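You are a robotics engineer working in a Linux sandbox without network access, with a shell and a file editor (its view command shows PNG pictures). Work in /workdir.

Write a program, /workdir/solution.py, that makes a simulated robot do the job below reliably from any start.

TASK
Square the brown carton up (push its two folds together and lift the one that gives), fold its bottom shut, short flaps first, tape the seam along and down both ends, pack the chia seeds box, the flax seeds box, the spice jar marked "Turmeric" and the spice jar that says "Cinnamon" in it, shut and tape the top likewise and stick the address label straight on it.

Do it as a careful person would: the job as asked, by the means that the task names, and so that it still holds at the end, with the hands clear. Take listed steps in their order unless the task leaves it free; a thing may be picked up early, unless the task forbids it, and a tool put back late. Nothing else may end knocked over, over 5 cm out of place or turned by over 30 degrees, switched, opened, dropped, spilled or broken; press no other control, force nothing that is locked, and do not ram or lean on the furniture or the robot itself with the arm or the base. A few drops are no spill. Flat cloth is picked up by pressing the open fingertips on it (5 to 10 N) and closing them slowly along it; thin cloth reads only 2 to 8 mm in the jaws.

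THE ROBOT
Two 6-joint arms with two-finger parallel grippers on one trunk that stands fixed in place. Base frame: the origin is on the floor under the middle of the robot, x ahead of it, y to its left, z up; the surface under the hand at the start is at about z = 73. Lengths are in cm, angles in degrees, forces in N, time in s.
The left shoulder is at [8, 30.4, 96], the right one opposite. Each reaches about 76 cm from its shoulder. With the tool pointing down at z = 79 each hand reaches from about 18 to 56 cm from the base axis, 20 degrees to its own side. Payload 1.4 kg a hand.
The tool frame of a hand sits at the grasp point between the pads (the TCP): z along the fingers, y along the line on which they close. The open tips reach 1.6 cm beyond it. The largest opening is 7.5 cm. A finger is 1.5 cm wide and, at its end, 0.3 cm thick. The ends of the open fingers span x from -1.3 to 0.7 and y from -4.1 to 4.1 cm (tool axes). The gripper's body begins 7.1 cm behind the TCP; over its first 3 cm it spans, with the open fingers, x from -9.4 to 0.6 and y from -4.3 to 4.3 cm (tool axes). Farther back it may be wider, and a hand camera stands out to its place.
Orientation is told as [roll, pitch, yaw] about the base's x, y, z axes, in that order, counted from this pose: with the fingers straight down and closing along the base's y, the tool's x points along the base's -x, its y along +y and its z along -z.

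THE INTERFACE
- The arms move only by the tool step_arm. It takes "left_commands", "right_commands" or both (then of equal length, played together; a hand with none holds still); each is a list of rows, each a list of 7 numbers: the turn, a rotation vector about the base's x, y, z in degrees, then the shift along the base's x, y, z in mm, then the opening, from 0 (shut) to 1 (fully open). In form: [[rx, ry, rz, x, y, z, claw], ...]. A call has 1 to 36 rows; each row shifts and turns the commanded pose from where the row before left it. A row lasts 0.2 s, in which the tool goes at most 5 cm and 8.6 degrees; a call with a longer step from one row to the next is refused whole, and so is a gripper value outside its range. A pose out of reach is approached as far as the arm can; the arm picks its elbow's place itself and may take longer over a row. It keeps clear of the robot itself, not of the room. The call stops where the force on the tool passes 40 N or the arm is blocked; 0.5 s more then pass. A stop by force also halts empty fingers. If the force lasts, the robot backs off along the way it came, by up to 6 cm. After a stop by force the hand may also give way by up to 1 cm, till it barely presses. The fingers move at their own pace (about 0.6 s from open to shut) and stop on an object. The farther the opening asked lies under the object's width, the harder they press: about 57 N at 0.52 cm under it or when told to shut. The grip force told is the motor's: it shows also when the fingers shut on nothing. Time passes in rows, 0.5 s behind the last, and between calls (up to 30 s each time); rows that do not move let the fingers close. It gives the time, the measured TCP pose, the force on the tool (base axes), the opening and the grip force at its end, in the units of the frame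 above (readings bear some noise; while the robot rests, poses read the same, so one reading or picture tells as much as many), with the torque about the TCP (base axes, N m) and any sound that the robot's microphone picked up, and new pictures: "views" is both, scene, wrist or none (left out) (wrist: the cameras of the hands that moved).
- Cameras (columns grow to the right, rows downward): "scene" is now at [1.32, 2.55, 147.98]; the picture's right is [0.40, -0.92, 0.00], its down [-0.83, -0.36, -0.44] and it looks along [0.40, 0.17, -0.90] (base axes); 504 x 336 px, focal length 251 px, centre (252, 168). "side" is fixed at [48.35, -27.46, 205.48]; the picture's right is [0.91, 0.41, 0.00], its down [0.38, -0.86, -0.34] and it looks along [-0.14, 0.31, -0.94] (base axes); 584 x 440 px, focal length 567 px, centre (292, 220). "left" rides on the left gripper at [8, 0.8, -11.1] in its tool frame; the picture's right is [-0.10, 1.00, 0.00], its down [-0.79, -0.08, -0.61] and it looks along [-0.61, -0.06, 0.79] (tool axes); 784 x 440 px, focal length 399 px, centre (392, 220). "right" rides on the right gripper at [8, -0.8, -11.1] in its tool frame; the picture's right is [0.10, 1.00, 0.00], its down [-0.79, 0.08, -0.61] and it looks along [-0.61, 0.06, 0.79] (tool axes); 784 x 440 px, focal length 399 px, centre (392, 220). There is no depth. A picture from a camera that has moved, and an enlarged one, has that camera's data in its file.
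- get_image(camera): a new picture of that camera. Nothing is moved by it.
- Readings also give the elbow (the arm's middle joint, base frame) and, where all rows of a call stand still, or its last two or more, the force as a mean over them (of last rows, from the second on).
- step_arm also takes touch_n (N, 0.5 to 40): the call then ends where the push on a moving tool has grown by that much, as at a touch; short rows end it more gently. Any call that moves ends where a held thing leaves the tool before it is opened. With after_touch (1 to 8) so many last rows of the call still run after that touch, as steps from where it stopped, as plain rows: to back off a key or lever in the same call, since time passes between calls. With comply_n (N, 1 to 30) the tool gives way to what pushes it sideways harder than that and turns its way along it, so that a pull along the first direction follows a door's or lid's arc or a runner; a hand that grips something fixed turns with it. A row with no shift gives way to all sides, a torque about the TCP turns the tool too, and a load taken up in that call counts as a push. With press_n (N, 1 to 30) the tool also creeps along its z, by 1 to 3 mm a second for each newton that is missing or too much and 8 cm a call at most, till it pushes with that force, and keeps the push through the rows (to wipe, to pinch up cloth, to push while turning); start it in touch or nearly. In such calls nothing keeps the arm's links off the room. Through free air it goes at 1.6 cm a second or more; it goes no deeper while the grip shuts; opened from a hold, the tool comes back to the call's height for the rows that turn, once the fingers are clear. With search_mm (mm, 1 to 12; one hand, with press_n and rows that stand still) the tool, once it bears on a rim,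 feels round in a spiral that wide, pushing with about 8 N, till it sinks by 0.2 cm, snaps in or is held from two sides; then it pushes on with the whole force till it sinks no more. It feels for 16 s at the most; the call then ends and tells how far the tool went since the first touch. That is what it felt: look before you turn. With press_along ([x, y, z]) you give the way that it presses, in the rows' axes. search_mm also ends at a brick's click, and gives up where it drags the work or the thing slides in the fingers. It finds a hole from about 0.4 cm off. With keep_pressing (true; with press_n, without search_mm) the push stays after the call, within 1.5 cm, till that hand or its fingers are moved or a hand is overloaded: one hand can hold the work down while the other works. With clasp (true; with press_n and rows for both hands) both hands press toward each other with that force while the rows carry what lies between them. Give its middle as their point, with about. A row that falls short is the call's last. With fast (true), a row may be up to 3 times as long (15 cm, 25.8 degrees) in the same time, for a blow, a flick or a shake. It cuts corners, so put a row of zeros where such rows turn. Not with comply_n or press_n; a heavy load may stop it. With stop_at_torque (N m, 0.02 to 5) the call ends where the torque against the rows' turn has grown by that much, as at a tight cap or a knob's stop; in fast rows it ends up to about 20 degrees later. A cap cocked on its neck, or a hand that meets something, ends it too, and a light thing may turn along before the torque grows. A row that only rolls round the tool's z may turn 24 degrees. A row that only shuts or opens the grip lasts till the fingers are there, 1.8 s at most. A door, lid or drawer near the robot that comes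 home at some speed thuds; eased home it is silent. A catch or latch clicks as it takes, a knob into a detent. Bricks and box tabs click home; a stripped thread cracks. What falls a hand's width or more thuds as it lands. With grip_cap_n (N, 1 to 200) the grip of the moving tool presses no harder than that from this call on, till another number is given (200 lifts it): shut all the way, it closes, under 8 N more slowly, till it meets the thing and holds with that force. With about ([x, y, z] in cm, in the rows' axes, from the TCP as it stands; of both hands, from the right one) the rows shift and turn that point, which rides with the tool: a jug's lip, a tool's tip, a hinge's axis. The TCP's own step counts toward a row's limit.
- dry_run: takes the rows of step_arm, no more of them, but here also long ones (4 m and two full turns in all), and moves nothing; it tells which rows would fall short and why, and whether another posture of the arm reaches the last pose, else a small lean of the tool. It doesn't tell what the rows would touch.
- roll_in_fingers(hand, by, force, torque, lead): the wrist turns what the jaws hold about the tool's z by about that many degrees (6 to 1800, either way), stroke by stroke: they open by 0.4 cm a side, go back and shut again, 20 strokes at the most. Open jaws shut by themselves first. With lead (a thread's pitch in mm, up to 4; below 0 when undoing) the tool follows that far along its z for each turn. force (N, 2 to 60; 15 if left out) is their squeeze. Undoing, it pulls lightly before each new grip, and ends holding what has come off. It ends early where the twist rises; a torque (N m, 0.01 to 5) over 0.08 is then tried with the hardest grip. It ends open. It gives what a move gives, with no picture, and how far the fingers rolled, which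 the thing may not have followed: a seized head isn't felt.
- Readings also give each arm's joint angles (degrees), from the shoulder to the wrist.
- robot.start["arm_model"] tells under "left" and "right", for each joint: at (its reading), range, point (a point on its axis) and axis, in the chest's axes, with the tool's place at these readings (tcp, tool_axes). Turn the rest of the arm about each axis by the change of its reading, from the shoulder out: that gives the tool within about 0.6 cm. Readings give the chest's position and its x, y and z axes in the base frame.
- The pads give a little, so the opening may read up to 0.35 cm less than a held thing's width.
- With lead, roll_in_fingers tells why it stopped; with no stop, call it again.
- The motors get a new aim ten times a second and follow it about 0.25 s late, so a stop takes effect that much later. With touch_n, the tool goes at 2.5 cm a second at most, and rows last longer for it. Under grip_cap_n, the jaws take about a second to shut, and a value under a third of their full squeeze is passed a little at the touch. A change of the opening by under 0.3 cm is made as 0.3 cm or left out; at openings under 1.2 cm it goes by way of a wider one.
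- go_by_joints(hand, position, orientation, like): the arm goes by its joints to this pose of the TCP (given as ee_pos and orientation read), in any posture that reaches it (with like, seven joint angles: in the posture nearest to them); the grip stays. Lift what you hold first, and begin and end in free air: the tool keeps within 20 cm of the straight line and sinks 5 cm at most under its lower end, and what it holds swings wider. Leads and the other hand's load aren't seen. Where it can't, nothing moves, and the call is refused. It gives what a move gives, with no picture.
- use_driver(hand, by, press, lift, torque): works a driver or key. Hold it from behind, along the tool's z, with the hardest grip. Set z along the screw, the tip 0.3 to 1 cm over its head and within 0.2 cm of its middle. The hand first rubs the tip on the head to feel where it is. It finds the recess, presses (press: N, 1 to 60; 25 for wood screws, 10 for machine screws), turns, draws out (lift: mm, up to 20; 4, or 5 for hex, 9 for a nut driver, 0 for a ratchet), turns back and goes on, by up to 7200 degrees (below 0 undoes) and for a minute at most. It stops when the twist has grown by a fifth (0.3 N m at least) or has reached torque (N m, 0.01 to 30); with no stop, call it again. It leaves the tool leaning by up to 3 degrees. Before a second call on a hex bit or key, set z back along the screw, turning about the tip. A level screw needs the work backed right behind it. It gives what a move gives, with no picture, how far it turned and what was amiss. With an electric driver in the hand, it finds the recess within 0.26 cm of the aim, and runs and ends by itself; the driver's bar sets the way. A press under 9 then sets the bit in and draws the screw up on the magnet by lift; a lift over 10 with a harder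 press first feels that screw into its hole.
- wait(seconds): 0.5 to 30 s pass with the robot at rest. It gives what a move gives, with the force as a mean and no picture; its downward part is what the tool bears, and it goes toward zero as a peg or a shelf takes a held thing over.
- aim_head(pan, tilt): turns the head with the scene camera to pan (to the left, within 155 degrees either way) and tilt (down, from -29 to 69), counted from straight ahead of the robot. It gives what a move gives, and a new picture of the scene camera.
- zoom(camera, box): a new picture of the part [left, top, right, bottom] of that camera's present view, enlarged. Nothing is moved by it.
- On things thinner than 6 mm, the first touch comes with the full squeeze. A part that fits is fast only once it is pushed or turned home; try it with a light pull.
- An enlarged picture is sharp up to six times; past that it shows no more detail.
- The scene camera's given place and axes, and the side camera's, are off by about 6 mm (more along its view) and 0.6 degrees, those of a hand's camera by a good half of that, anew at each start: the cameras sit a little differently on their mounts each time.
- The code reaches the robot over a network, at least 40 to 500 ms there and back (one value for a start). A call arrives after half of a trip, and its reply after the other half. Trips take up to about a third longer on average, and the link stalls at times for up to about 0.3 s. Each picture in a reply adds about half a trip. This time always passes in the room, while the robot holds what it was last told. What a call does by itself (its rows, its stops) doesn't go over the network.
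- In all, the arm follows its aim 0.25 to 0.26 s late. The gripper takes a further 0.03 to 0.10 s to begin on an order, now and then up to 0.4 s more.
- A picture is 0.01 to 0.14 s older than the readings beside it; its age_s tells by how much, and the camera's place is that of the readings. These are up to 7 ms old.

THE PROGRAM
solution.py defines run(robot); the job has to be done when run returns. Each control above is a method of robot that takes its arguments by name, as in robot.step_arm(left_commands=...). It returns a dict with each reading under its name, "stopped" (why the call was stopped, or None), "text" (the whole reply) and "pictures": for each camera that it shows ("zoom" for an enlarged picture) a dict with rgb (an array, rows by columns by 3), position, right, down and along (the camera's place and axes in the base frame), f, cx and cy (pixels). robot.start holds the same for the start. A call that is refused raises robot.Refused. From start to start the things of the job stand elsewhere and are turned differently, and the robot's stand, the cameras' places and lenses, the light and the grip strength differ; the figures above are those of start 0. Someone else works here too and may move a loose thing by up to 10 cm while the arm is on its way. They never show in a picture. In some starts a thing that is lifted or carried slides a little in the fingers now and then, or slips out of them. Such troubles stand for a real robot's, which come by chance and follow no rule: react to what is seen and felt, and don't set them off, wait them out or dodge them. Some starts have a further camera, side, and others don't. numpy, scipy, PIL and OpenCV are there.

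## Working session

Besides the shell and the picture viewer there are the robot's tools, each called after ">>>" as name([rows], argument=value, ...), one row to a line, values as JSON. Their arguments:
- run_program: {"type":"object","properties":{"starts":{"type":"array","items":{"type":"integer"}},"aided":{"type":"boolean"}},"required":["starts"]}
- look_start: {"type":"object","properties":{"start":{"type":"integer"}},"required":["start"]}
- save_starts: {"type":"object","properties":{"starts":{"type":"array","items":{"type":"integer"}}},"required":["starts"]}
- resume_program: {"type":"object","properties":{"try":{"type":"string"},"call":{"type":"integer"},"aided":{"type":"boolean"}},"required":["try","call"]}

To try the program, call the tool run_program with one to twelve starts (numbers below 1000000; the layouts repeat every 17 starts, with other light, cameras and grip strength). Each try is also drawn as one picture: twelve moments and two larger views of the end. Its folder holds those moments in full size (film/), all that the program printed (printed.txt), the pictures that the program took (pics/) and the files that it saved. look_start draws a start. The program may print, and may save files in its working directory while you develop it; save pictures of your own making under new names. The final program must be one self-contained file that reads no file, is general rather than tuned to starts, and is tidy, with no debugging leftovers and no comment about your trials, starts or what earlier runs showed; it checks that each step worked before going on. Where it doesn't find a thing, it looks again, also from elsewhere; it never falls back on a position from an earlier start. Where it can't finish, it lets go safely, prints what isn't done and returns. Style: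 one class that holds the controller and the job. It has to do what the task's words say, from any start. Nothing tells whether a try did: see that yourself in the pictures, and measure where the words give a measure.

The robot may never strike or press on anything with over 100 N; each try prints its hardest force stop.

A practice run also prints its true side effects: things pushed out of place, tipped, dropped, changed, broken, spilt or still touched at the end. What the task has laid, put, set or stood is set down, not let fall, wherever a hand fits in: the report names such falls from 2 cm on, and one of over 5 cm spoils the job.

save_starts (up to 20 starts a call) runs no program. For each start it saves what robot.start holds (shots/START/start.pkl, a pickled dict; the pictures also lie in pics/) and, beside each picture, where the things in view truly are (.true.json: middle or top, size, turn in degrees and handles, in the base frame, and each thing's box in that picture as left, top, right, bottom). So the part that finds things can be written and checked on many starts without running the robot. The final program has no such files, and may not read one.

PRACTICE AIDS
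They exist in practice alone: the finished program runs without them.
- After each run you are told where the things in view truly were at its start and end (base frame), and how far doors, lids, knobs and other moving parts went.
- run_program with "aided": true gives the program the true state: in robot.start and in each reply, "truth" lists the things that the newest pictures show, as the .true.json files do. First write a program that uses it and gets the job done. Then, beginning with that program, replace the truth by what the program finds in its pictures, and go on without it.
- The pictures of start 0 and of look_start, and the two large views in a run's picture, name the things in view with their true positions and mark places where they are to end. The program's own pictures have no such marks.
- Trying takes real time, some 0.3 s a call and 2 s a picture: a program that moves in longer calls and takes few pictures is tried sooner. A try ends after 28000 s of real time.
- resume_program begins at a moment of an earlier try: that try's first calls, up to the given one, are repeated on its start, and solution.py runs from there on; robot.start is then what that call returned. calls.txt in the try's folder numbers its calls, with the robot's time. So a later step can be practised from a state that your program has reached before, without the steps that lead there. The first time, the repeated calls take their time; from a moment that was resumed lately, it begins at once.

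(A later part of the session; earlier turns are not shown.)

```bash
cd /workdir && for f in e8 e12 e13 e14 e16 e21 e22 e23; do echo "#### $f"; cat exp/$f.py; done; cat lib.py
```

```text
#### e8
def run(robot):
    b=Bot(robot); b.tr=[]
    c=np.array([47.2,-14.4,73]); ya=math.radians(-86.3); e=np.array([math.cos(ya),math.sin(ya),0]); n=np.cross(Z,e)
    L=c-9*e; Rr=c+22*e; mid=c+6*e+[0,0,5]
    tip=lambda h: b.pose(h)[0]+1.6*b.pose(h)[1][:,2]
    R={'left':frame(unit(.25*e+.3*n-.92*Z),y=-n),'right':frame(-Z+.05*e,x=-e)}
    if R['left'][:,0]@e>0: R['left']=R['left']@np.diag([-1,-1,1])
    at=lambda h,T,F=(0,0,0):(T-1.6*R[h][:,2],R[h],np.array(F,float))
    def walls():
        b.call('get_image',camera='scene')
        print('   ',[(t['name'][13:],t.get('now',t['centre'])) for t in b.tr if t['name'].endswith(('left wall','carton'))])
    b.path({h:[(b.cmd[h][0]+6*Z,b.cmd[h][1])] for h in R})
    S=L+9*e-11.1*n
    b.path({'left':[at('left',S+4*Z)],'right':[at('right',Rr+1.3*e+6*Z)]},grip={'right':1})
    for k in range(8):
        b.path({'left':[at('left',S+1.8*Z),at('left',S+.6*Z),at('left',S+.3*Z,-2*Z)]},step=.5,hold=2)
        t=tip('left'); print('probe n %.2f h %.2f'%((t-c)@n,t[2]-73))
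        if t[2]-73<.8: break
        b.path({'left':[at('left',S+1.8*Z)]},step=.7); S=S-.2*n
    b.path({'left':[at('left',S+.3*Z,-12*Z)],'right':[at('right',Rr+1.3*e+.0*Z)]},hold=2,step=1); b.show('pin'); b.snap(mid)
    P0=Rr+.2*Z+.7*e
    for th in (2,6,10,15,20,28,36):
        t=math.radians(th)
        b.path({'right':[at('right',P0-13*(1-math.cos(t))*e+13*(math.sin(t)-.035)*Z,-6*e)]},step=.5,hold=2); b.show(f'arc {th}')
        walls()
    b.snap(mid)
    b.path({'right':[at('right',tip('right')+3*e)]},step=1,hold=4); walls()
    b.path({'left':[at('left',S+.2*Z),at('left',S-2*n+2*Z)]},hold=4); walls(); b.call('wait',seconds=10); walls()
#### e12
def run(robot):
    b=Bot(robot); b.tr=[]
    c=np.array([47.2,-13.8,73]); ya=math.radians(-86.3); e=np.array([math.cos(ya),math.sin(ya),0]); n=np.cross(Z,e)
    L=c-9*e; mid=c+2*e+[0,0,5]
    tip=lambda h: b.pose(h)[0]+1.6*b.pose(h)[1][:,2]
    R={h:b.cmd[h][1] for h in ('left','right')}
    at=lambda h,T,F=(0,0,0):(T-1.6*R[h][:,2],R[h],np.array(F,float))
    def walls():
        b.call('get_image',camera='scene'); b.carton()
    arc=lambda th,dz=-.5: L+19*e+13*(math.cos(math.radians(th))*e+math.sin(math.radians(th))*Z)+dz*Z
    b.path({'right':[at('right',arc(42),-5*e)]},step=1,hold=1); walls()
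    b.path({'right':[at('right',arc(30),-3*e),at('right',arc(18)+1*e)]},step=1,hold=1); walls()
    S=L+10*e-12*n
    b.path({'left':[at('left',tip('left')),at('left',S+1.5*Z)]},step=1)
    R['left']=rot(e,23)@R['left']; print(R['left'][:,2])
    S=L+10*e-10.5*n
    b.path({'left':[at('left',S-2*n+1.5*Z),at('left',S+1.3*Z),at('left',S+.4*Z),at('left',S+.4*Z,-12*Z)]},step=1,hold=1); b.show('pin')
    b.path({'right':[at('right',arc(th),-3*e) for th in range(20,61,5)]},step=1,hold=1); b.show('60'); walls()
    b.path({'right':[at('right',arc(th,-1),-3*e) for th in range(65,91,5)]},step=1,hold=1); b.show('90'); walls(); b.snap(mid)
    for top in (105,111):
        b.path({'right':[at('right',arc(th,-1),-3*e) for th in (95,100,top)]},step=1,hold=2); b.show(str(top)); walls()
        b.path({'right':[at('right',arc(th,-1)) for th in (100,90,80)]},step=1,hold=2); walls()
    b.snap(mid)
    b.path({'left':[at('left',S+.4*Z),at('left',S-3*n+3*Z)]},step=1,hold=1); walls(); b.save()
#### e13
def run(robot):
    b=Bot(robot); b.tr=[]
    c=np.array([47.3,-13.5,73]); ya=math.radians(-84); e=np.array([math.cos(ya),math.sin(ya),0]); n=np.cross(Z,e)
    L=c-9*e; mid=c+2*e+[0,0,5]
    tip=lambda h: b.pose(h)[0]+1.6*b.pose(h)[1][:,2]
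    R={h:b.cmd[h][1] for h in ('left','right')}
    at=lambda h,T,F=(0,0,0):(T-1.6*R[h][:,2],R[h],np.array(F,float))
    def walls(tag=''):
        b.call('get_image',camera='scene'); print(tag,[t['now'] for t in b.tr if t['name'].endswith('right wall')],b.force('right'),b.last['clock'])
    arc=lambda th,dz=-.5: L+19*e+13*(math.cos(math.radians(th))*e+math.sin(math.radians(th))*Z)+dz*Z
    def back(top):
        b.path({'right':[at('right',arc(th,-1.5)) for th in range(top,29,-10)]+[at('right',arc(25,-1.5)+1.5*e)]},step=2.5,hold=2); walls('   rest')
    def fwd(top):
        b.path({'right':[at('right',arc(th,-1.5),-2*e) for th in range(30,top+1,10)]},step=2.5,hold=2); walls('at')
    back(100)
    for top,w in ((90,10),(90,30),(90,60),(110,0),(110,10),(110,60),(120,0),(120,10),(120,30)):
        fwd(top)
        while w>0: b.call('wait',seconds=min(30,w)); w-=30
        back(top)
    b.call('wait',seconds=30); walls('later'); b.call('wait',seconds=30); walls('later'); b.save()
#### e14
def run(robot):
    b=Bot(robot); b.tr=[]
    c=np.array([47.3,-13.3,73]); ya=math.radians(-83); e=np.array([math.cos(ya),math.sin(ya),0]); n=np.cross(Z,e)
    tip=lambda h: tipof(b,h)
    R={h:b.cmd[h][1] for h in ('left','right')}
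    at=lambda h,T,F=(0,0,0):(T-1.6*R[h][:,2],R[h],np.array(F,float))
    S=tip('left')
    b.path({'left':[at('left',S+.2*Z),at('left',S-4*n+3*Z),at('left',S-6*n+16*Z)],'right':[at('right',tip('right')+k*Z) for k in (0,5,12)]},step=2,grip={'right':0})
    sg={'left':-1,'right':1}; H=list(sg)
    for h in H: R[h]=frame(-sg[h]*.62*e-.78*Z+.15*n,x=-n)@rot(Z,15*sg[h])
    A=c-3.5*n+6.85*Z; d=.5; F=6
    def two(pts,gap,F): return {h:[at(h,P+sg[h]*((9.33+gap)*e+d*rot(e,-t)@Z),-sg[h]*F*e) for P,t in pts] for h in H}
    b.path(two([(A+10*Z-9*n,0),(A+10*Z,0),(A,0)],2,0),hold=1)
    b.path(two([(A,0)],.25,0),step=.7); b.path(two([(A,0)],.25,F),hold=2); walls(b,'axle')
    arm=lambda t: rot(e,-t)@(-15.15*n+6.85*Z)
    e=-Y; n=X
    P0=np.array([44,-14,73.])
    b.path(two([(A+.5*Z,0),(P0+arm(0)+.5*Z,0)],.25,F),step=1.5,hold=1); walls(b,'back')
    b.path(two([(P0+arm(t)-.3*Z,t) for t in range(0,51,10)],.25,F),step=1,hold=1); walls(b,'50')
    P1=np.array([32,-14,73.])
    b.path(two([(P0+arm(50)+1.5*Z,50),(P1+arm(50)+1.5*Z,50)],.25,F),step=1.5,hold=1); walls(b,'carried')
    b.path(two([(P1+arm(t)-.3*Z,t) for t in range(50,91,10)],.25,F),step=1,hold=1); walls(b,'90')
    P=P1+arm(90)
    b.path(two([(P,90)],.25,0),hold=1); b.path(two([(P,90)],2.5,0),hold=1); walls(b,'free'); b.save()
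#### e16
def run(robot):
    b=Bot(robot); b.tr=[]
    c=np.array([37.6,-14,89.2]); ya=math.radians(-87); e=np.array([math.cos(ya),math.sin(ya),0]); n=np.cross(Z,e)
    tip=lambda h: tipof(b,h)
    R={h:b.cmd[h][1] for h in ('left','right')}
    at=lambda h,T,F=(0,0,0):(T-1.6*R[h][:,2],R[h],np.array(F,float))
    sg={'left':-1,'right':1}; H=list(sg); S=lambda a:math.sin(math.radians(a)); C=lambda a:math.cos(math.radians(a))
    def arc(out,half,a,r=5.3,dz=0): return c+dz*Z+out*half+r*(-S(a)*out+C(a)*Z)+.7*(C(a)*out+S(a)*Z)
    sh=lambda h,a: arc(sg[h]*e,9,a,dz=-.35)
    for h in H: R[h]=near(b,h,[sh(h,a) for a in (-20,0,90,135)]+[c+sg[h]*5*e+9*Z],frame(-sg[h]*S(35)*e-C(35)*Z+.15*n,x=sg[h]*e))
    b.path({h:[at(h,sh(h,-25))] for h in H},hold=1)
    nf=lambda out,a,F: -F*min(1,a/20)*(C(a)*out+S(a)*Z)
    for seg in ((0,10,20,30,45,60,75,90,105),(120,),(135,)):
        b.path({h:[at(h,sh(h,a),nf(sg[h]*e,a,4.5)) for a in seg] for h in H},step=1,hold=1); walls(b,seg[-1])
    b.call('wait',seconds=7); b.snap(c)
    b.path({h:[at(h,sh(h,a)) for a in (120,105,90,75)]+[at(h,c+sg[h]*5*e+9*Z)] for h in H},step=1.5,hold=1); walls(b,'short free')
    lo=lambda h,a: arc(sg[h]*n,6.5,a,r=5.0)+sg[h]*1.0*e
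    for h in H: R[h]=near(b,h,[lo(h,a) for a in (-25,0,90)]+[lo(h,-25)+5*Z],frame(-sg[h]*S(50)*e-C(50)*Z+.15*n,x=sg[h]*e))
    b.path({h:[at(h,lo(h,-25)+5*Z),at(h,lo(h,-25))] for h in H},hold=1)
    for seg in ((0,10,20),(30,45),(60,75),(90,),(100,)):
        b.path({h:[at(h,lo(h,a),nf(sg[h]*n,a,6)) for a in seg] for h in H},step=1,hold=1); walls(b,seg[-1])
    b.call('wait',seconds=7); b.snap(c)
    b.path({h:[at(h,lo(h,a)) for a in (75,60,45,30)]+[at(h,lo(h,30)+4*Z+sg[h]*6*e)] for h in H},step=1.5,hold=1); walls(b,'long free'); b.snap(c); b.save()
#### e21
def run(robot):
    b=Bot(robot); b.tr=[]
    c=np.array([37.6,-13.7,89.2]); ya=math.radians(-86); e=np.array([math.cos(ya),math.sin(ya),0]); n=np.cross(Z,e)
    b.path({h:[tipw(b.cmd[h][1],tipof(b,h)+SG[h]*9*e+3*Z)] for h in H})
    for h,side,L,cam in (('right',1,59,1),('left',-1,66,-1)):
        s=SG[h]; z=-s*S(L)*e-C(L)*Z; R0=frame(z,x=cam*(-s*C(L)*e+S(L)*Z))
        hinge=c+side*6.5*n+s*6.8*e; p0=hinge+side*.17*n+3.6*Z
        b.grip[h]=.55; b.swing(h,p0+5.5*Z,R0); b.go(h,p0,step=1.5,hold=1)
        b.go(h,g=0,hold=5,grip_cap_n=25); walls(b,'pinched'); b.snap(c)
        def at(a,M,D):
            Q=rot(side*e,a); p=hinge+Q@(p0-hinge); F=-D*Z
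            return p,Q@R0,np.r_[F,(side*e*M+np.cross(hinge-p,F))/100]
        b.path({h:[at(0,0,6)]+[at(a,35,6) for a in (15,30,45)]},hold=1); walls(b,45)
        b.path({h:[at(a,35,6) for a in (60,75)]},hold=1); walls(b,75); b.snap(c); b.call('wait',seconds=5); walls(b,75)
        b.path({h:[at(60,15,3),at(45,0,0)]},hold=1); b.go(h,g=.3,hold=2); p,R=b.cmd[h]; b.go(h,p-8*R[:,2]); walls(b,'free'); b.save()
    b.snap(c); b.save()
#### e22
def run(robot):
    b=Bot(robot); b.tr=[]
    c=np.array([37.7,-14.3,89.55]); ya=math.radians(-88); e=np.array([math.cos(ya),math.sin(ya),0]); n=np.cross(Z,e)
    G=rot(Z,1); gc=np.array([48.7,-49.9,76.4]); t=20
    Rl=rot(Y,-t)@DOWN@np.diag([-1,-1,1]); tcp=np.array([-5.8,-2.0,-.2]); piv=np.array([2,.5,0])
    for a in range(0,60,2):
        if b.joints('right',gc+G@tcp,rot(Z,a)@G@Rl)[1]>4: break
    G2=rot(Z,a)@G; Rg=G2@Rl; pg=gc+G@tcp; gc2=gc+G@piv-G2@piv
    b.grip['right']=1; b.swing('right',np.array([45,-42,100.]),frame([.7,.2,-.6],x=Y),grip_cap_n=200); b.swing('right',pg+12*Z,Rg); b.go('right',pg+4*Z,hold=1)
    b.go('right',pg,step=1,hold=1)
    b.go('right',g=.65,hold=2); b.go('right',gc2+G2@tcp,g=.5,step=.7,hold=1)
    b.go('right',g=0,hold=5,views='wrist'); b.show('shut',['right']); b.snap(gc); T=(b.truth('red tape gun') or [dict(yaw=a+1,centre=gc2)])[0]; print(T)
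    G2=rot(Z,T['yaw']); gc2=np.array(T['centre'])
    p,Rr=b.pose('right'); b.mem['gR']=Rr.T@G2; b.mem['gp']=Rr.T@(gc2-p); print(b.mem)
    b.carry('right',4.5,Rr.T@(gc2+G2@[1,0,0]-p))
    b.by('right',10*Z,step=1.5,hold=1); b.by('right',14*Z-5*X,step=2)
    b.swing('right',*gunpose(b,e,c+20*e+3*Z,20)[:2],hold=2); b.show('nose down',['right']); b.snap(c+15*e+8*Z); print(b.truth('red tape gun'))
    p,R=b.pose('right'); print('model centre',p+R@b.mem['gp'],R@b.mem['gR'])
    R=near(b,'left',[c-5*e,c-5*e+8*Z],frame(S(45)*e-C(45)*Z,x=-e))
    b.grip['left']=1; b.go('left',b.cmd['left'][0]+8*Z); b.swing('left',*tipw(R,c-5*e+8*Z)[:2]); b.path({'left':[tipw(R,c-5*e+4*Z)]},hold=1)
    for a,g in ((45,.9),(60,.65),(75,.5),(90,.45)):
        b.path({'left':[tipw(R,c-5*e+(4.6*C(a)+.3)*Z,-16*S(a)*Z)]},grip={'left':g},hold=1)
    walls(b,'held'); b.snap(c); b.save()
    def look(tag): print(f'[{b.n}]',tag,rol(b),b.force('right'),noise(b)); b.snap(rol(b)+2*Z-3*e,half=60); b.carton(); b.save()
    W=lambda z,F=0,g=20,d=0:gunpose(b,e,c+(10.4+d)*e+z*Z,g,-F*e)
    b.path({'right':[W(-4.5,d=3)]},hold=1); look('before')
    b.path({'right':[W(-4.5),W(-4.5,5)]},hold=3,step=1); look('wall')
    b.path({'right':[W(-.5,5)]},hold=2,step=.6); look('wall top')
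    b.path({'right':[gunpose(b,e,c+9.3*e+1.05*(C(a)*e+S(a)*Z),20,-5*C(a)*e-9*S(a)*Z) for a in (30,60,90)]+[gunpose(b,e,c+6*e+1.05*Z,15,-9*Z)]},hold=2,step=.6); look('top')
    b.path({'right':[gunpose(b,e,c+1*e+1.05*Z,15,-9*Z)]},hold=2,step=.6); look('top 2')
    b.call('get_image',camera='side'); b.save()
#### e23
def run(robot):
    b=Bot(robot); b.tr=[]
    c=np.array([37.7,-14.3,89.4]); ya=math.radians(-88); e=np.array([math.cos(ya),math.sin(ya),0]); n=np.cross(Z,e)
    def look(tag,snap=True):
        d=rol(b)-c; print(f'[{b.n}]',tag,np.array([d@e,d@n,d[2]]),b.force('right'),noise(b),end='')
        if snap: b.snap(rol(b)+2*Z,half=60)
        b.carton(); b.save()
    T=lambda u,z,g,Fe=0,Fz=0:gunpose(b,e,c+u*e+z*Z,g,Fe*e+Fz*Z)
    b.path({'right':[T(10.1,1.,20,-2,1),T(9.6,1.8,20,0,1),T(8,1.6,20,-1),T(8,1.05,20,-1,-6)]},hold=2,step=.6); look('top')
    b.path({'right':[T(4,1.05,15,-1,-6)]},hold=2,step=.6); look('top 4')
    b.path({'right':[T(1,1.05,15,-1,-6)]},hold=2,step=.6); look('top 1')
    b.go('left',F=0*Z); b.by('left',4*Z-3*e,hold=2); look('left off'); b.by('left',6*Z-18*e-8*n)
    b.path({'right':[T(-7.5,1.05,0,-1,-6)]},hold=2,step=.6); look('top -7.5')
    b.path({'right':[T(-8,1.05,-60,0,-6)]},hold=2,step=.6,turn=4); look('turned')
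    b.call('get_image',camera='side'); b.save()
import numpy as np, json, math, re
from scipy.spatial.transform import Rotation as Ro
np.set_printoptions(precision=2,suppress=True,linewidth=160)
DOWN=np.diag([-1.,1.,-1.])
X,Y,Z=np.eye(3)
def unit(v):
    v=np.asarray(v,float); return v/np.linalg.norm(v)
def rot(axis,deg): return Ro.from_rotvec(unit(axis)*math.radians(deg)).as_matrix()
def rpy(o): return Ro.from_euler('xyz',o,degrees=True).as_matrix()@DOWN
def torpy(R): return Ro.from_matrix(R@DOWN).as_euler('xyz',degrees=True)
def frame(z,x=None,y=None):
    z=unit(z)
    if x is not None:
        x=np.asarray(x,float); x=unit(x-z*(x@z)); y=np.cross(z,x)
    else:
        y=np.asarray(y,float); y=unit(y-z*(y@z)); x=np.cross(y,z)
    return np.c_[x,y,z]
LO=np.array([-148,-88,2,-88,2,-118.]);HI=np.array([173,118,175,88,178,118.])
def ik(h,p,R):
    """joint angles (6) and the margin to the limits in degrees; None where out of reach"""
    sg=1 if h=='left' else -1
    w5=np.asarray(p,float)-16.63*R[:,2]-4.4*R[:,0]-np.array([6,30*sg,96.])
    az=math.atan2(w5[1],w5[0]); e=np.array([math.cos(az),math.sin(az),0]); n=np.cross(Z,e)
    z=R[:,2]; d=z-n*(z@n)
    if np.linalg.norm(d)<1e-6: return None,-99
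    d=unit(d); w4=w5-7.4*d; r=w4@e-2; hz=w4[2]
    L1,L2=26.4,math.hypot(24.5,6); D=math.hypot(r,hz)
    if D>L1+L2-1e-6 or D<2: return None,-(D-L1-L2)*5-10
    a=math.acos((L1*L1+D*D-L2*L2)/(2*L1*D)); up=math.atan2(hz,r)+a
    el=np.array([L1*math.cos(up),L1*math.sin(up)]); fo=math.atan2(hz-el[1],r-el[0])-math.atan2(6,24.5)
    q2=90-math.degrees(up); q3=90-math.degrees(fo)-q2
    q4=(math.degrees(fo-math.atan2(d[2],d@e))+180)%360-180
    side=math.degrees(math.asin(np.clip(z@n,-1,1)))
    x0=np.cross(n,d); y0=np.cross(z,x0)
    roll=math.degrees(math.atan2(R[:,0]@y0,R[:,0]@x0))
    q=np.array([-sg*math.degrees(az),q2,q3,q4,90+sg*side,-sg*roll])
    return q,float(min((q-LO).min(),(HI-q).min(),(L1+L2-D)*10))
def px(p,P):
    d=np.asarray(P,float)-p['position']; z=d@p['along']
    return np.stack([p['cx']+p['f']*(d@p['right'])/z, p['cy']+p['f']*(d@p['down'])/z],-1)
PT=np.array([[6,0,91.91],[8,0,96],[8,0,122.4],[32.5,0,128.4],[39.9,0,128.4],[43.43,0,128.4]]); Q0=np.array([0,0,90,0,90,0.])
def chain(h,q):
    sg=1 if h=='left' else -1
    A=np.array([[0,0,-sg],[0,1,0],[0,1,0],[0,1,0],[0,0,sg],[-sg,0,0.]]); P=PT+[0,30*sg,0]
    R=np.eye(3);t=np.zeros(3); ax=[];pt=[]; Rs=Ro.from_rotvec(A*(q-Q0)[:,None],degrees=True).as_matrix()
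    for i in range(6):
        ax.append(R@A[i]); pt.append(R@P[i]+t); t=t+R@(P[i]-Rs[i]@P[i]); R=R@Rs[i]
    return R@np.array([56.53,30*sg,124.])+t, R@np.array([[0,0,1],[0,1,0],[-1,0,0.]]),np.array(ax),np.array(pt)
def grav(h,q):
    p,R,ax,pt=chain(h,q)
    ms=[(1,(pt[1]+pt[2])/2,1.47),(2,(pt[2]+pt[3])/2,.98),(3,(pt[3]+pt[4])/2,.47),(4,pt[4],.4),(5,p-10*R[:,2]-3.5*R[:,0],.7)]
    return np.array([sum(ax[j]@np.cross(c-pt[j],[0,0,-9.81*m])/100 for k,c,m in ms if k>=j) for j in range(6)])
CAL={'left':dict(off=np.array([-0.37,1.91,2.41,-0.42,-1.38,-2.58]),g=np.array([0,-.03,-.44,.59,-.1,0]),base=np.array([.43,.25,.77])),
     'right':dict(off=np.array([-.41,-.75,.11,-3.73,-1.92,2.02]),g=np.array([0,.05,.02,.07,.1,0]),base=np.array([-1.27,-.24,.07]))}
KP=np.array([80,80,80,10,10,10.])
STATE=None
class Bot:
    def __init__(s,robot):
        s.r=robot; s.last=robot.start; s.cmd={}; s.grip={}; s.n=0; s.cal=CAL; s.states={}; s.mem={}; s.ff={h:np.zeros(6) for h in CAL}; s.log=[]
        for h in('left','right'):
            s.cmd[h]=s.pose(h); s.grip[h]=min(1,s.last[h+'_gripper_width']/7.49)
        if STATE:
            s.n=STATE['n']; s.grip=STATE['grip']; s.cmd={h:(np.array(v[0]),np.array(v[1])) for h,v in STATE['cmd'].items()}; s.mem=STATE['mem']; s.ff={h:np.array(v) for h,v in STATE.get('ff',s.ff).items()}
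    def save(s):
        s.states[s.n]=dict(n=s.n,ff={h:v.tolist() for h,v in s.ff.items()},grip=dict(s.grip),cmd={h:[v[0].tolist(),v[1].tolist()] for h,v in s.cmd.items()},mem=json.loads(json.dumps(s.mem,default=lambda a:a.tolist())))
        json.dump(s.states,open('states.json','w'))
    def totrue(s,h,p,R):
        q=ik(h,p,R)[0]; c=s.cal[h]
        if q is None: q=np.delete(s.last[h+'_joint angles'],2)
        p,R=chain(h,q+c['off']+c['g']*grav(h,q))[:2]; return p+c['base'],R
    def joints(s,h,p,R):
        c=s.cal[h]; q=ik(h,p-c['base'],R)[0]
        if q is None: return None,-99
        q=q-c['off']; q=q-c['g']*grav(h,q); return q,min((q-LO).min(),(HI-q).min())
    def toread(s,h,p,R,F=None):
        q,m=s.joints(h,p,R)
        if h in s.mem.get('load',{}):
            w,c=s.mem['load'][h]; c=np.array(c); F=(np.zeros(6) if F is None else F)+np.r_[w*Z,np.cross(R@c,w*Z)/100]
        if m>=-4 and F is not None and np.any(F):
            P,_,ax,pt=chain(h,q); q=q+np.degrees((np.cross(ax,P-pt)@F[:3]/100+ax@F[3:])/KP); m=min((q-LO).min(),(HI-q).min())
        if m<-4: raise Exception(f'unreachable {h} {p} z={R[:,2]} x={R[:,0]} {q}')
        return chain(h,np.clip(q,LO+.3,HI-.3))[:2]
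    def pose(s,h): return s.totrue(h,np.array(s.last[h+'_ee_pos'],float), rpy(s.last[h+'_orientation']))
    def force(s,h): return np.array(s.last[h+'_contact_force'])
    def call(s,name,**k):
        s.save(); r=getattr(s.r,name)(**k); s.n+=1
        if 'left_ee_pos' in r: s.last=r
        if 'truth' in r: s.tr=r['truth']
        return r
    def show(s,tag='',hands=('left','right')):
        s.save(); t=f"[{s.n}] {tag}"
        f=lambda v:' '.join('%.1f'%x for x in v)
        for h in hands:
            p,R=s.pose(h); c,C=s.cmd[h]
            s.log.append(dict(h=h,qc=ik(h,*s.toread(h,c,C,s.ff[h]))[0].tolist(),q=ik(h,s.last[h+'_ee_pos'],rpy(s.last[h+'_orientation']))[0].tolist(),F=s.last[h+'_contact_force'],T=s.last[h+'_ft_torque'])); json.dump(s.log,open('log.json','w'))
            t+=f" |{h[0]} p {f(p)} dp {f(p-c)} dR {np.degrees(Ro.from_matrix(R@C.T).magnitude()):.0f} F {f(s.force(h))} w {s.last[h+'_gripper_width']}"
        if s.last['stopped']: t+=' STOP '+str(s.last['stopped']).replace('the force on the tool changed by as much as was asked; the commanded pose now lies on the row\'s line, as far along as the tool got','touch')
        for l in s.last['text'].split('\n'):
            if not l.startswith(('left_','right_','clock','chest','head','left joints','right joints','stopped')): t+=' // '+l
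        print(t)
    def path(s,paths,fstep=2.5,step=3.,turn=7.,grip=None,hold=0,**k):
        """paths: hand -> list of (p,R), equal lengths"""
        cur={h:(*s.cmd[h],s.ff[h]) for h in paths}; trace={h:[] for h in paths}; first=dict(cur)
        if grip: s.grip.update(grip)
        for i in range(len(next(iter(paths.values())))):
            n=1; to={}
            for h in paths:
                w=paths[h][i]; F=cur[h][2] if len(w)<3 or w[2] is None else np.r_[w[2],np.zeros(6-len(w[2]))]
                to[h]=(np.array(w[0],float),w[1],F); rv=Ro.from_matrix(w[1]@cur[h][1].T).as_rotvec(degrees=True); dF=np.linalg.norm((F-cur[h][2])*[1,1,1,4,4,4])
                n=max(n,math.ceil(np.linalg.norm(w[0]-cur[h][0])/step+dF/fstep-1e-6),math.ceil(np.linalg.norm(rv)/turn+dF/5-1e-6))
            for h in paths:
                (a,A,f),(p,R,F)=cur[h],to[h]; rv=Ro.from_matrix(R@A.T).as_rotvec(degrees=True)
                trace[h]+=[(a+(p-a)*t,Ro.from_rotvec(rv*t,degrees=True).as_matrix()@A,f+(F-f)*t) for t in np.arange(1,n+1)/n]
                cur[h]=to[h]
        rows={}
        for h in paths:
            trace[h]+=[cur[h]]*hold; rd=[s.toread(h,*t) for t in [first[h]]+trace[h]]
            rows[h]=[[*map(float,Ro.from_matrix(b[1]@a[1].T).as_rotvec(degrees=True).round(5)),*map(float,((b[0]-a[0])*10).round(4)),float(s.grip[h])] for a,b in zip(rd,rd[1:])]
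        N=len(next(iter(rows.values()))); views=k.pop('views',None)
        for a in range(0,N,36):
            kk=dict(k)
            if views and a+36>=N: kk['views']=views
            r=s.call('step_arm',**{h+'_commands':rows[h][a:a+36] for h in paths},**kk)
            short=r['stopped'] or 'out of reach' in r['text'] or 'press_n' in k
            m=re.search(r'row (\d+)',str(r['stopped']))
            for h in paths:
                if m and 'on the row' in r['stopped']:
                    i=a+int(m[1])-1; A=trace[h][i-1] if i else s.cmd[h]; B=trace[h][i]; d=B[0]-A[0]
                    s.cmd[h]=(A[0]+d*((s.pose(h)[0]-A[0])@d)/(d@d+1e-9),B[1])
                elif short: s.cmd[h]=s.pose(h); s.ff[h]=np.zeros(6)
                else: t=trace[h][min(N,a+36)-1]; s.cmd[h]=t[:2]; s.ff[h]=t[2]
            if short: break
        return r
    def go(s,h,p=None,R=None,g=None,F=None,**k):
        p=s.cmd[h][0] if p is None else np.array(p,float); R=s.cmd[h][1] if R is None else R
        return s.path({h:[(p,R,F)]},grip=None if g is None else {h:g},**k)
    def carry(s,h,w,c):
        p,R=s.cmd[h]; F=np.r_[w*Z,np.cross(R@c,w*Z)/100]; s.go(h,F=F); s.ff[h]=np.zeros(6); s.mem['load']={h:(w,np.array(c))}
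    def by(s,h,d,**k): return s.go(h,s.cmd[h][0]+d,**k)
    def jump(s,h,p,R):
        a,A=s.toread(h,np.array(p,float),R)
        r=s.call('go_by_joints',hand=h,position=[float(v) for v in a],orientation=[float(v) for v in torpy(A)])
        s.cmd[h]=(np.array(p,float),R); return r
    def swing(s,h,p,R,**k):
        q0=s.joints(h,*s.cmd[h])[0]; q1=s.joints(h,p,R)[0]; N=math.ceil(abs(q1-q0).max()/4)
        return s.path({h:[s.totrue(h,*chain(h,q0+(q1-q0)*t)[:2]) for t in np.arange(1,N)/N]+[(p,R)]},**k)
    def zoom(s,cam,pic,P,half):
        u,v=px(pic,P); H,W=pic['rgb'].shape[:2]; hv=half*H/W
        u=np.clip(u,half,W-half); v=np.clip(v,hv,H-hv)
        return s.call('zoom',camera=cam,box=[int(u-half),int(v-hv),int(u+half),int(v+hv)])['pictures']['zoom']
    def snap(s,P,half=85,cam='scene'):
        if not hasattr(s,'pic'): s.pic={}
        if cam not in s.pic: s.pic[cam]=s.call('get_image',camera=cam)['pictures'][cam]
        return s.zoom(cam,s.pic[cam],P,half)
    def truth(s,name): return [t for t in s.tr if t['name']==name]
    def carton(s):
        print(' ',' '.join((t['name'][13:].replace('bottom','B').replace('top','T').replace(' flap','').replace(' wall','W').replace(' ','')+'=%.0f'%t['now'] if 'now' in t else f"C={t['centre']} yaw {t['yaw']} tilt {t['tilt']}") for t in sorted(s.tr,key=lambda t:t['name']) if t['name'].startswith('brown') and 'inside' not in t['name'] and ('now' not in t or abs(t['now'])>1.5) and not t['name'].endswith(('back wall','left wall'))))
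CAMP={'left':np.array([8,.8,-11.1]),'right':np.array([8,-.8,-11.1])}
CAMA={'left':unit([-.61,-.06,.79]),'right':unit([-.61,.06,.79])}
def lookpose(h,target,along,up,dist,lift=12):
    """tool pose whose camera sees target from dist, lift degrees above the picture's centre"""
    a=rot(Y,lift)@CAMA[h]
    R=frame(along,x=up)@frame(a,x=X).T
    return np.array(target,float)-unit(along)*dist-R@CAMP[h],R
def near(b,h,pts,R,margin=4):
    """the orientation nearest to R in which the fingertip reaches all points"""
    rng=np.random.default_rng(0); rv=rng.normal(size=(1500,3)); rv*=(np.linspace(0,45,1500)/np.linalg.norm(rv,axis=1))[:,None]
    for v in rv:
        Q=Ro.from_rotvec(v,degrees=True).as_matrix()@R
        if all(b.joints(h,P-1.6*Q[:,2],Q)[1]>margin and ik(h,P-1.6*Q[:,2],Q)[1]>margin for P in pts):
            if np.any(v): print('  near',h,v)
            return Q
    raise Exception(f'no pose {h} {pts}')
def tipof(b,h): return b.pose(h)[0]+1.6*b.pose(h)[1][:,2]
def walls(b,tag=''):
    b.call('get_image',camera='scene'); print(f'[{b.n}]',tag,*[str(np.round(v,1)).replace('  ',' ') for v in (tipof(b,'left'),tipof(b,'right'),b.force('left'),b.force('right'))],end=''); b.carton()
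SG={'left':-1,'right':1}; H=list(SG)
def S(a): return math.sin(math.radians(a))
def C(a): return math.cos(math.radians(a))
def tipw(R,T,F=(0,0,0)):
    F=np.array(F,float); return T-1.6*R[:,2],R,np.r_[F,np.cross(1.6*R[:,2],F)/100]
def servo(b,steps,R,gain=.6,cap=1.5):
    """steps: list of {hand:(tip,force)}"""
    cor=b.mem.setdefault('cor',{})
    for st in steps:
        b.path({h:[tipw(R[h],T+np.array(cor.get(h,0*Z)),F)] for h,(T,F) in st.items()},step=1.2,hold=1)
        for h,(T,F) in st.items():
            v=np.array(cor.get(h,0*Z))+gain*(T-tipof(b,h)); cor[h]=v*min(1,cap/np.linalg.norm(v))
ROLLER=np.array([14.3,-5.2,0])
def gunpose(b,e,P,g=0,F=(0,0,0)):
    gR=np.array(b.mem['gR']); gp=np.array(b.mem['gp'])
    Gw=rot(np.cross(-Z,-e),g)@np.c_[-Z,e,np.cross(-Z,e)]
    R=Gw@gR.T; p=P-Gw@ROLLER-R@gp; F=np.array(F,float); return p,R,np.r_[F,np.cross(P-p,F)/100]
def rol(b):
    p,R=b.pose('right'); return p+R@(np.array(b.mem['gp'])+np.array(b.mem['gR'])@ROLLER)
def noise(b): return [l for l in b.last['text'].split('\n') if not l.startswith(('left_','right_','clock','chest','head','left joints','right joints','stopped'))]
```

View /workdir/start0/pics/000_side.png

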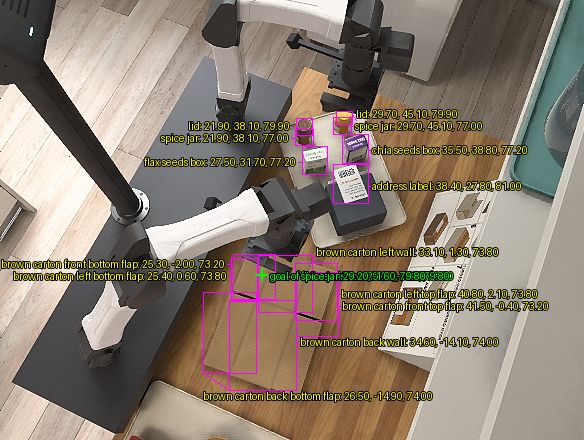

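```bash
cd /workdir && cat > /tmp/v1.py <<'E'
import sys; sys.path.insert(0,'/workdir')
from S import *
o=latest(3,'overview'); print(o['rgb'].shape, o['f'])
sheet([o['rgb']],1,1)
T=truth(3)
for k,v in T.items():
    if 'flap' not in k and 'wall' not in k: print(k,[{a:b for a,b in t.items() if a not in('name','box')} for t in v])
E
python3 /tmp/v1.py
```

```text
(666, 1500, 3) 777.9000000000001
brown carton [{'centre': [47.2, -14.4, 73.2], 'size': [18.0, 9.6, 0.4], 'yaw': -86.0, 'tilt': 0, 'foot_top_z': [73.0, 73.3]}]
chia seeds box [{'centre': [43.1, 16.8, 77.2], 'size': [5.6, 3.6, 7.4], 'yaw': -76.0, 'tilt': 0, 'foot_top_z': [73.5, 80.9]}]
brown carton inside [{'top': [43.0, -14.6, 79.8], 'size': [16.8, 11.8], 'yaw': -86.0}]
flax seeds box [{'centre': [45.0, 6.3, 77.2], 'size': [5.6, 3.6, 7.4], 'yaw': -85.0, 'tilt': 0, 'foot_top_z': [73.5, 80.9]}]
spice jar [{'centre': [34.7, 15.1, 77.0], 'size': [4.3, 4.3, 7.0], 'yaw': -70.0, 'tilt': 0, 'foot_top_z': [73.5, 80.5]}, {'centre': [36.6, 4.7, 77.0], 'size': [4.3, 4.3, 7.0], 'yaw': -88.0, 'tilt': 0, 'foot_top_z': [73.5, 80.5]}]
address label [{'centre': [53.9, 13.5, 81.0], 'size': [5.8, 9.0, 0.0], 'yaw': -80.0, 'tilt': 0, 'foot_top_z': [80.9, 81.1]}]
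lid [{'centre': [34.7, 15.1, 79.9], 'size': [3.9, 3.9, 1.8], 'yaw': -70.0, 'tilt': 0, 'foot_top_z': [79.0, 80.8]}, {'centre': [36.6, 4.7, 79.9], 'size': [3.9, 3.9, 1.8], 'yaw': -88.0, 'tilt': 0, 'foot_top_z': [79.0, 80.8]}]
parcel parts tray [{'centre': [47.9, 12.4, 73.4], 'size': [24.0, 35.0, 0.9], 'yaw': -80.0, 'tilt': 0, 'foot_top_z': [73.0, 73.9]}]
label feeder [{'centre': [57.7, 14.1, 77.2], 'size': [12.0, 11.8, 7.5], 'yaw': -80.0, 'tilt': 0, 'foot_top_z': [73.5, 81.0]}]
```

View /workdir/view/a.png

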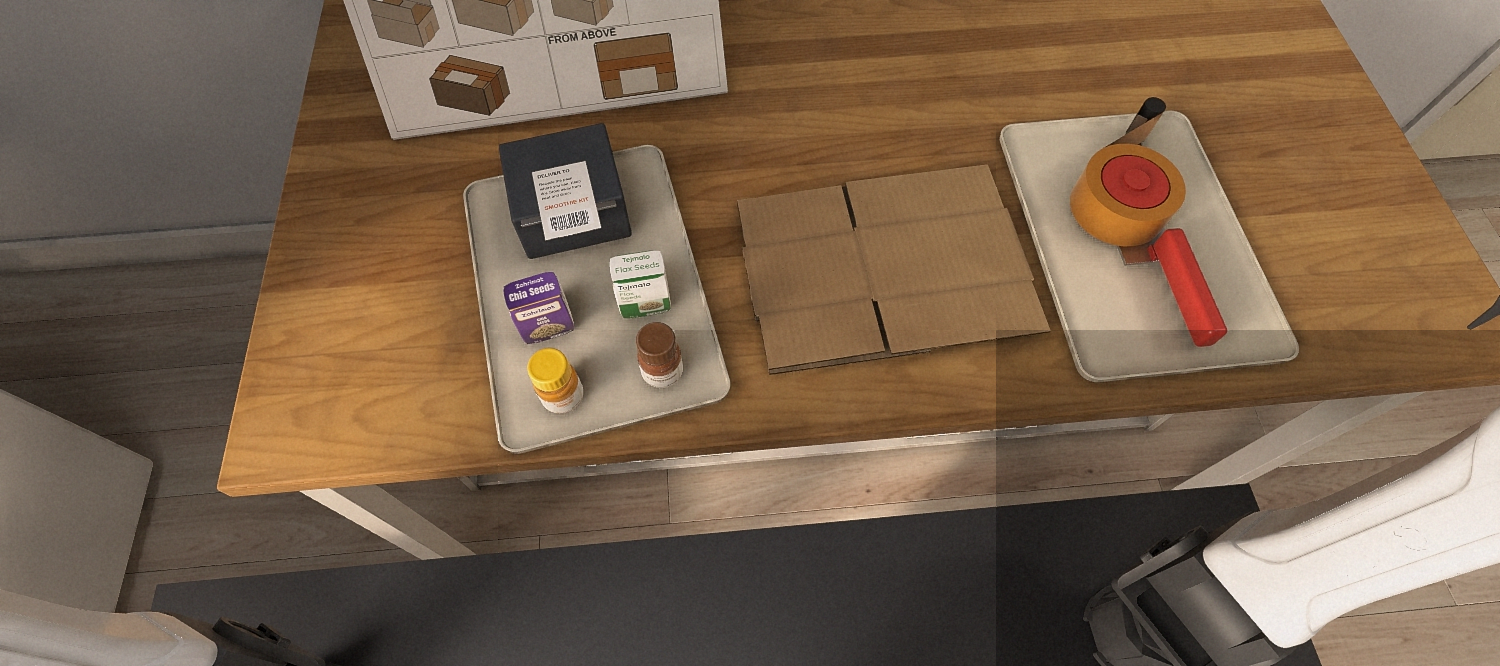

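```bash
cd /workdir && cat > /tmp/v1.py <<'E'
import sys; sys.path.insert(0,'/workdir')
from S import *
ims=[]
for s in range(14):
    o=latest(s,'overview'); P=table_grid((12,-75),(80,60),.25,73.4)
    im=sample(o['rgb'],project(o,P))[::-1,::-1].copy()
    for x in (20,40,60): cv2.line(im,(0,int((80-x)*4)),(8,int((80-x)*4)),(255,0,0),2)
    for y in (-30,0,30): cv2.line(im,(int((60-y)*4),0),(int((60-y)*4),272),(0,255,255),1)
    ims.append(label(im,s))
sheet(ims,3,1)
E
python3 /tmp/v1.py
```

```text
(no output)
```

View /workdir/view/a.png

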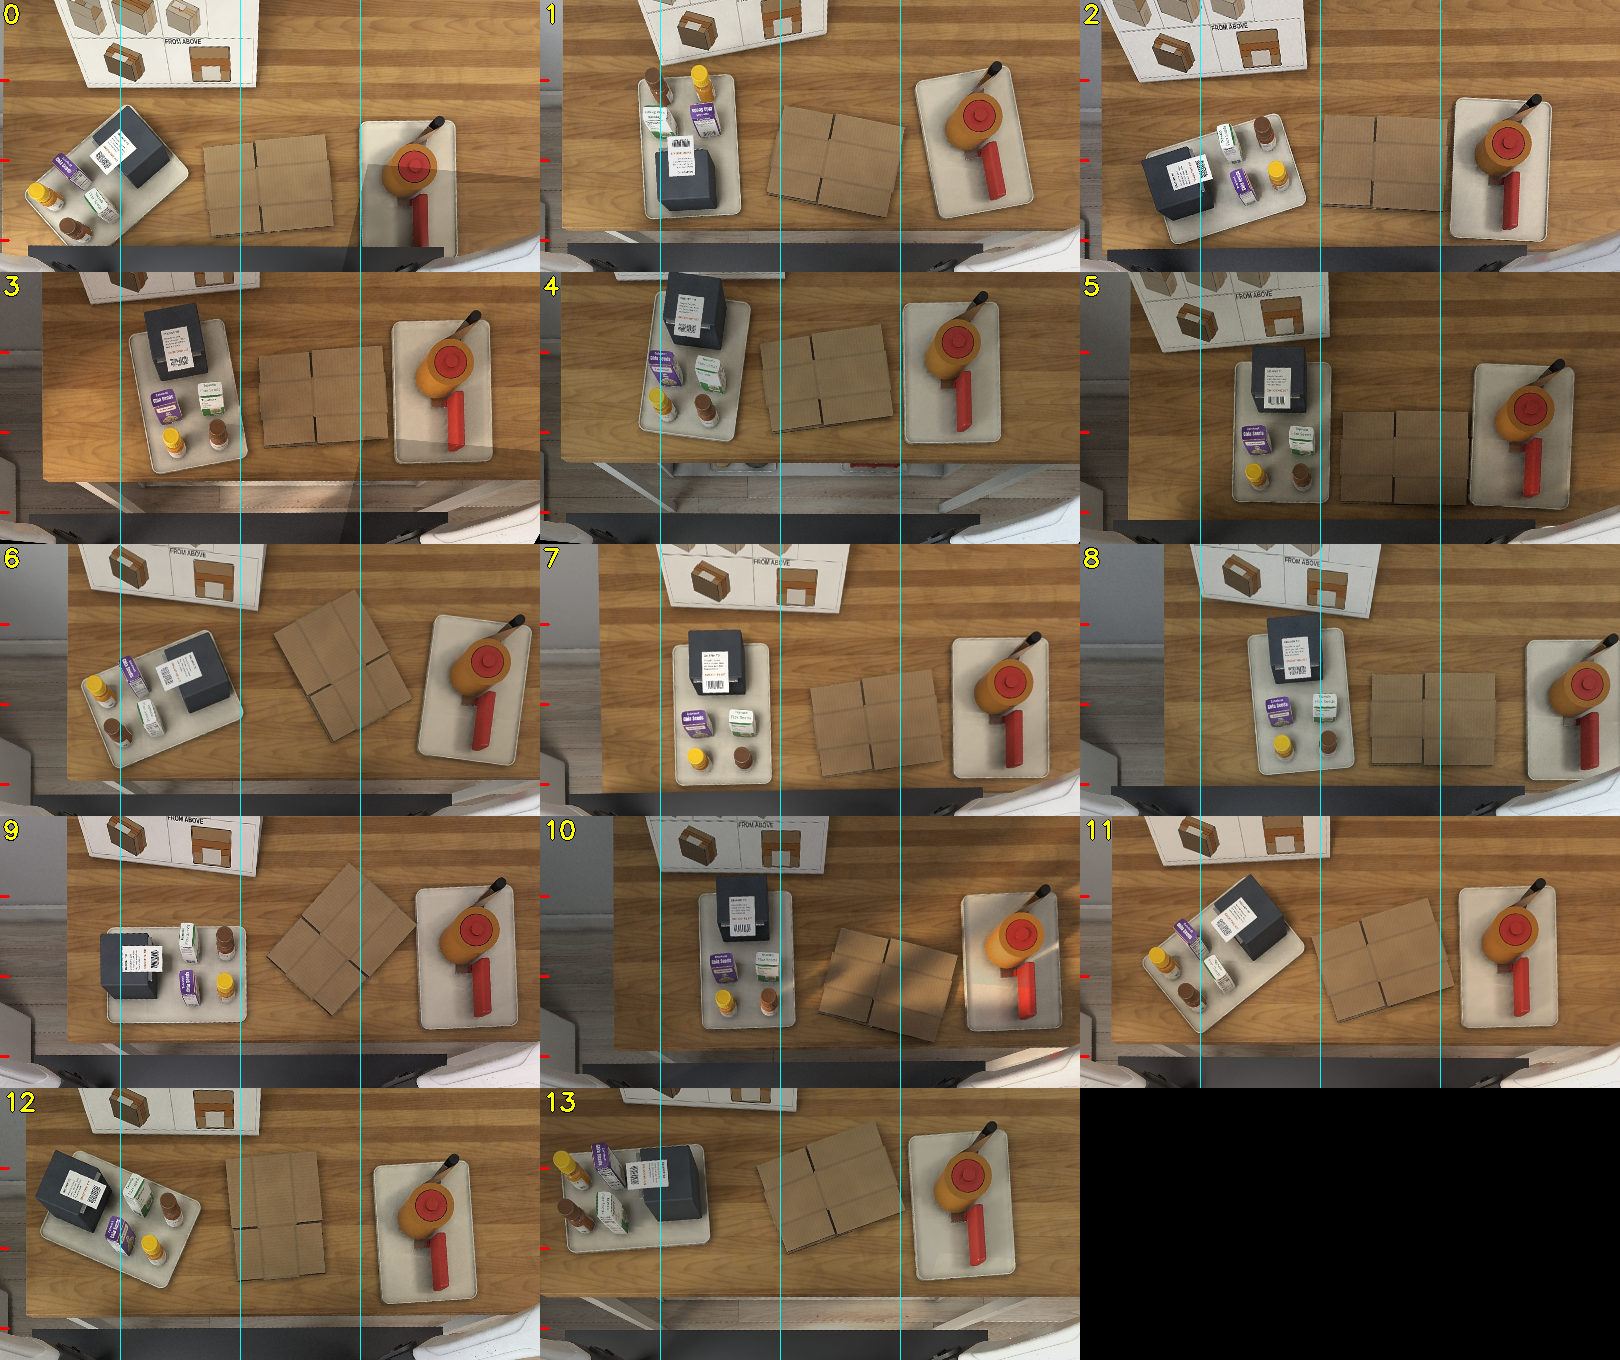

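```bash
cd /workdir && cat >> src/b_models.py <<'E'

# ---------------------------------------------------------------- the other things

TRAY_SIZE, TRAY_FLOOR = (24., 35.), TABLE + .5
PACKET_SIZE, JAR_RADIUS, GOODS_HEIGHT = (5.6, 3.6), 2.15, 7.4
LABEL_SIZE, LABEL_LEVEL = (9., 5.8), TRAY_FLOOR + 7.5
# The tape gun lies on its side, with x towards its nose; it tapes with its -y ahead.
GUN_LEVEL, GUN_WEIGHT = TRAY_FLOOR + 2.9, 4.5
ROLL, ROLLER = np.array([2.5, .7, 0]), np.array([14.3, -5.25, 0])


def slab(frame, size, height):
    return box(frame, (-size[0] / 2, -size[1] / 2, 0), (size[0] / 2, size[1] / 2, height))


def tray_model(values):
    return outline([slab(standing(*values), TRAY_SIZE, .9)])


def packet_model(values):
    return outline([slab(standing(*values, TRAY_FLOOR), PACKET_SIZE, GOODS_HEIGHT)])


def jar_model(values):
    frame = standing(*values[:2], 0, TRAY_FLOOR)
    return joined(drum(frame, JAR_RADIUS, .1, 4.6), drum(frame, 1.95, 5.5, 7.3))


def feeder_model(values):
    """The label, whose free end points along x, and the feeder under it."""
    frame = standing(*values, LABEL_LEVEL)
    return outline([slab(frame, LABEL_SIZE, .02), box(frame, (-9.75, -6, -7.5), (2.05, 6, 0))])


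def gun_model(frame):
    return joined(drum(frame @ shift(ROLL), 5.42, -2.43, 2.43), drum(frame @ shift(ROLL), 3.85, -2.45, 2.45),
                  drum(frame @ shift(ROLLER), 1., -2.68, 2.68), outline([box(frame, (-15.4, -3, -1.4), (-3.55, -1, 1.4))]))


def lying_gun_model(values):
    return gun_model(standing(*values, GUN_LEVEL))


# For each thing: the size and level of its top, the top's tones against the table's wood, and its model.
THINGS = {
    'label': (LABEL_SIZE, LABEL_LEVEL, (.78, .69, -.07), feeder_model),
    'chia seeds box': (PACKET_SIZE, TRAY_FLOOR + GOODS_HEIGHT, (.24, .85, -.35), packet_model),
    'flax seeds box': (PACKET_SIZE, TRAY_FLOOR + GOODS_HEIGHT, (.77, .7, -.03), packet_model),
    'turmeric jar': ((3.4, 3.4), TRAY_FLOOR + 7.3, (.22, -.87, .52), jar_model),
    'cinnamon jar': ((3.4, 3.4), TRAY_FLOOR + 7.3, (-.26, .05, -.07), jar_model)}
E
cat > /tmp/t7.py <<'E'
import sys; sys.path.insert(0,'/workdir')
from S import *
ims=[]
for s in range(14):
    o=latest(s,'overview'); t=time.time(); T=truth(s)
    P=table_grid((18,-78),(76,60),.5,73.6); a=top_view(o,P)
    w=np.nanpercentile(a[...,1],30); wood=np.nanmedian(a[abs(a[...,1]-w)<.06],0)
    u=(a[...,1]-w)/.57
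    ev=np.where(np.isfinite(u),(abs(u-.1)>.45)*1.-.5,0)
    C=best_places(ev,P,TRAY_SIZE,4,against=1.5)
    R=[fit_model([o],tray_model,c,(1.5,1.5,4)) for c in C]
    print(s,wood,[(v.round(1).tolist(),round(q,2)) for v,q in R],[(t['centre'][:2],t['yaw']) for k in T if 'tray' in k for t in T[k]])
    ims.append(label(((np.nan_to_num(u)*150+60).clip(0,255)).astype(np.uint8)[::-1,::-1].copy(),s))
sheet(ims,4,1.4)
E
python3 /tmp/t7.py
```

```text
0 [ 4.79 -0.71  0.08] [([33.6, 33.0, 41.3], np.float64(0.52)), ([31.9, -42.0, 91.1], np.float64(0.39)), ([75.4, 7.2, 87.9], np.float64(0.44)), ([69.5, 27.2, 0.3], np.float64(0.24))] []
1 [ 4.7  -0.7   0.08] [([44.2, -48.5, 100.6], np.float64(0.55)), ([42.9, 22.4, 93.2], np.float64(0.64)), ([75.5, 16.1, 172.9], np.float64(0.11)), ([24.0, 15.9, 2.6], np.float64(0.07))] []
2 [ 4.72 -0.71  0.07] [([37.3, -45.1, 87.5], np.float64(0.57)), ([35.0, 23.2, 17.6], np.float64(0.51)), ([71.9, 36.6, 0.6], np.float64(0.29)), ([78.6, 16.1, 93.9], np.float64(0.42))] [([36.3, 22.5], 17.0)]
3 [ 4.51 -0.81  0.07] [([48.4, 12.6, 100.6], np.float64(0.49)), ([49.8, -50.6, 91.4], np.float64(0.59)), ([47.3, 60.9, 90.0], np.float64(0.17)), ([67.1, 61.0, 90.3], np.float64(0.19))] [([47.9, 12.4], -80.0)]
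4 [ 4.52 -0.67  0.1 ] [([55.8, 21.2, 82.5], np.float64(0.56)), ([54.4, -42.8, 90.9], np.float64(0.53)), ([73.5, 18.8, 82.5], np.float64(0.3)), ([23.0, -9.3, 97.1], np.float64(0.06))] []
5 [ 4.31 -0.74  0.09] [([39.6, 9.3, 89.0], np.float64(0.58)), ([38.7, -49.7, 87.1], np.float64(0.42)), ([21.7, 59.6, 89.4], np.float64(0.2)), ([34.9, 59.6, 90.7], np.float64(0.24))] [([40.8, 10.2], -91.0)]
6 [ 4.56 -0.72  0.08] [([40.8, 19.2, 22.3], np.float64(0.62)), ([43.1, -58.5, 82.2], np.float64(0.53)), ([76.8, 11.2, -7.4], np.float64(0.4)), ([50.2, 60.6, -0.0], np.float64(0.18))] []
7 [ 4.64 -0.75  0.08] [([38.7, -55.0, 90.5], np.float64(0.6)), ([37.1, 14.2, 91.3], np.float64(0.67)), ([75.1, 10.6, 177.6], np.float64(0.26)), ([25.8, 61.6, 1.2], np.float64(0.16))] []
8 [ 4.58 -0.63  0.09] [([40.3, 4.6, 95.2], np.float64(0.61)), ([38.2, -63.7, 90.3], np.float64(0.51)), ([73.7, 14.1, 3.8], np.float64(0.21)), ([19.4, -63.7, 90.0], np.float64(0.34))] []
9 [ 4.6  -0.7   0.06] [([44.3, -56.6, 92.3], np.float64(0.59)), ([39.9, 15.8, 0.5], np.float64(0.52)), ([78.4, 12.5, -4.4], np.float64(0.38)), ([65.7, 60.8, 0.3], np.float64(0.29))] [([39.2, 15.9], 0.0)]
10 [ 4.3  -0.67  0.07] [([44.2, 7.8, 91.6], np.float64(0.35)), ([43.8, -57.6, 92.5], np.float64(0.45)), ([77.2, 12.4, -0.6], np.float64(0.36)), ([41.6, 53.6, 90.2], np.float64(0.2))] []
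11 [ 4.63 -0.79  0.07] [([44.9, 23.8, 38.7], np.float64(0.52)), ([44.4, -47.1, 91.4], np.float64(0.55)), ([43.3, 63.6, 89.7], np.float64(0.16)), ([64.3, 63.5, 89.7], np.float64(0.21))] [([44.6, 25.1], -141.0)]
12 [ 4.58 -0.72  0.09] [([44.0, -46.0, 93.8], np.float64(0.46)), ([47.0, 29.7, 156.3], np.float64(0.38)), ([74.1, 12.3, 0.0], np.float64(0.16)), ([14.4, -80.1, 24.7], np.float64(0.22))] []
13 [ 4.56 -0.69  0.1 ] [([51.8, 35.4, 4.4], np.float64(0.43)), ([49.9, -45.6, 93.7], np.float64(0.39)), ([15.5, -65.6, 0.2], np.float64(0.16)), ([15.4, -7.5, 0.0], np.float64(0.21))] []
```

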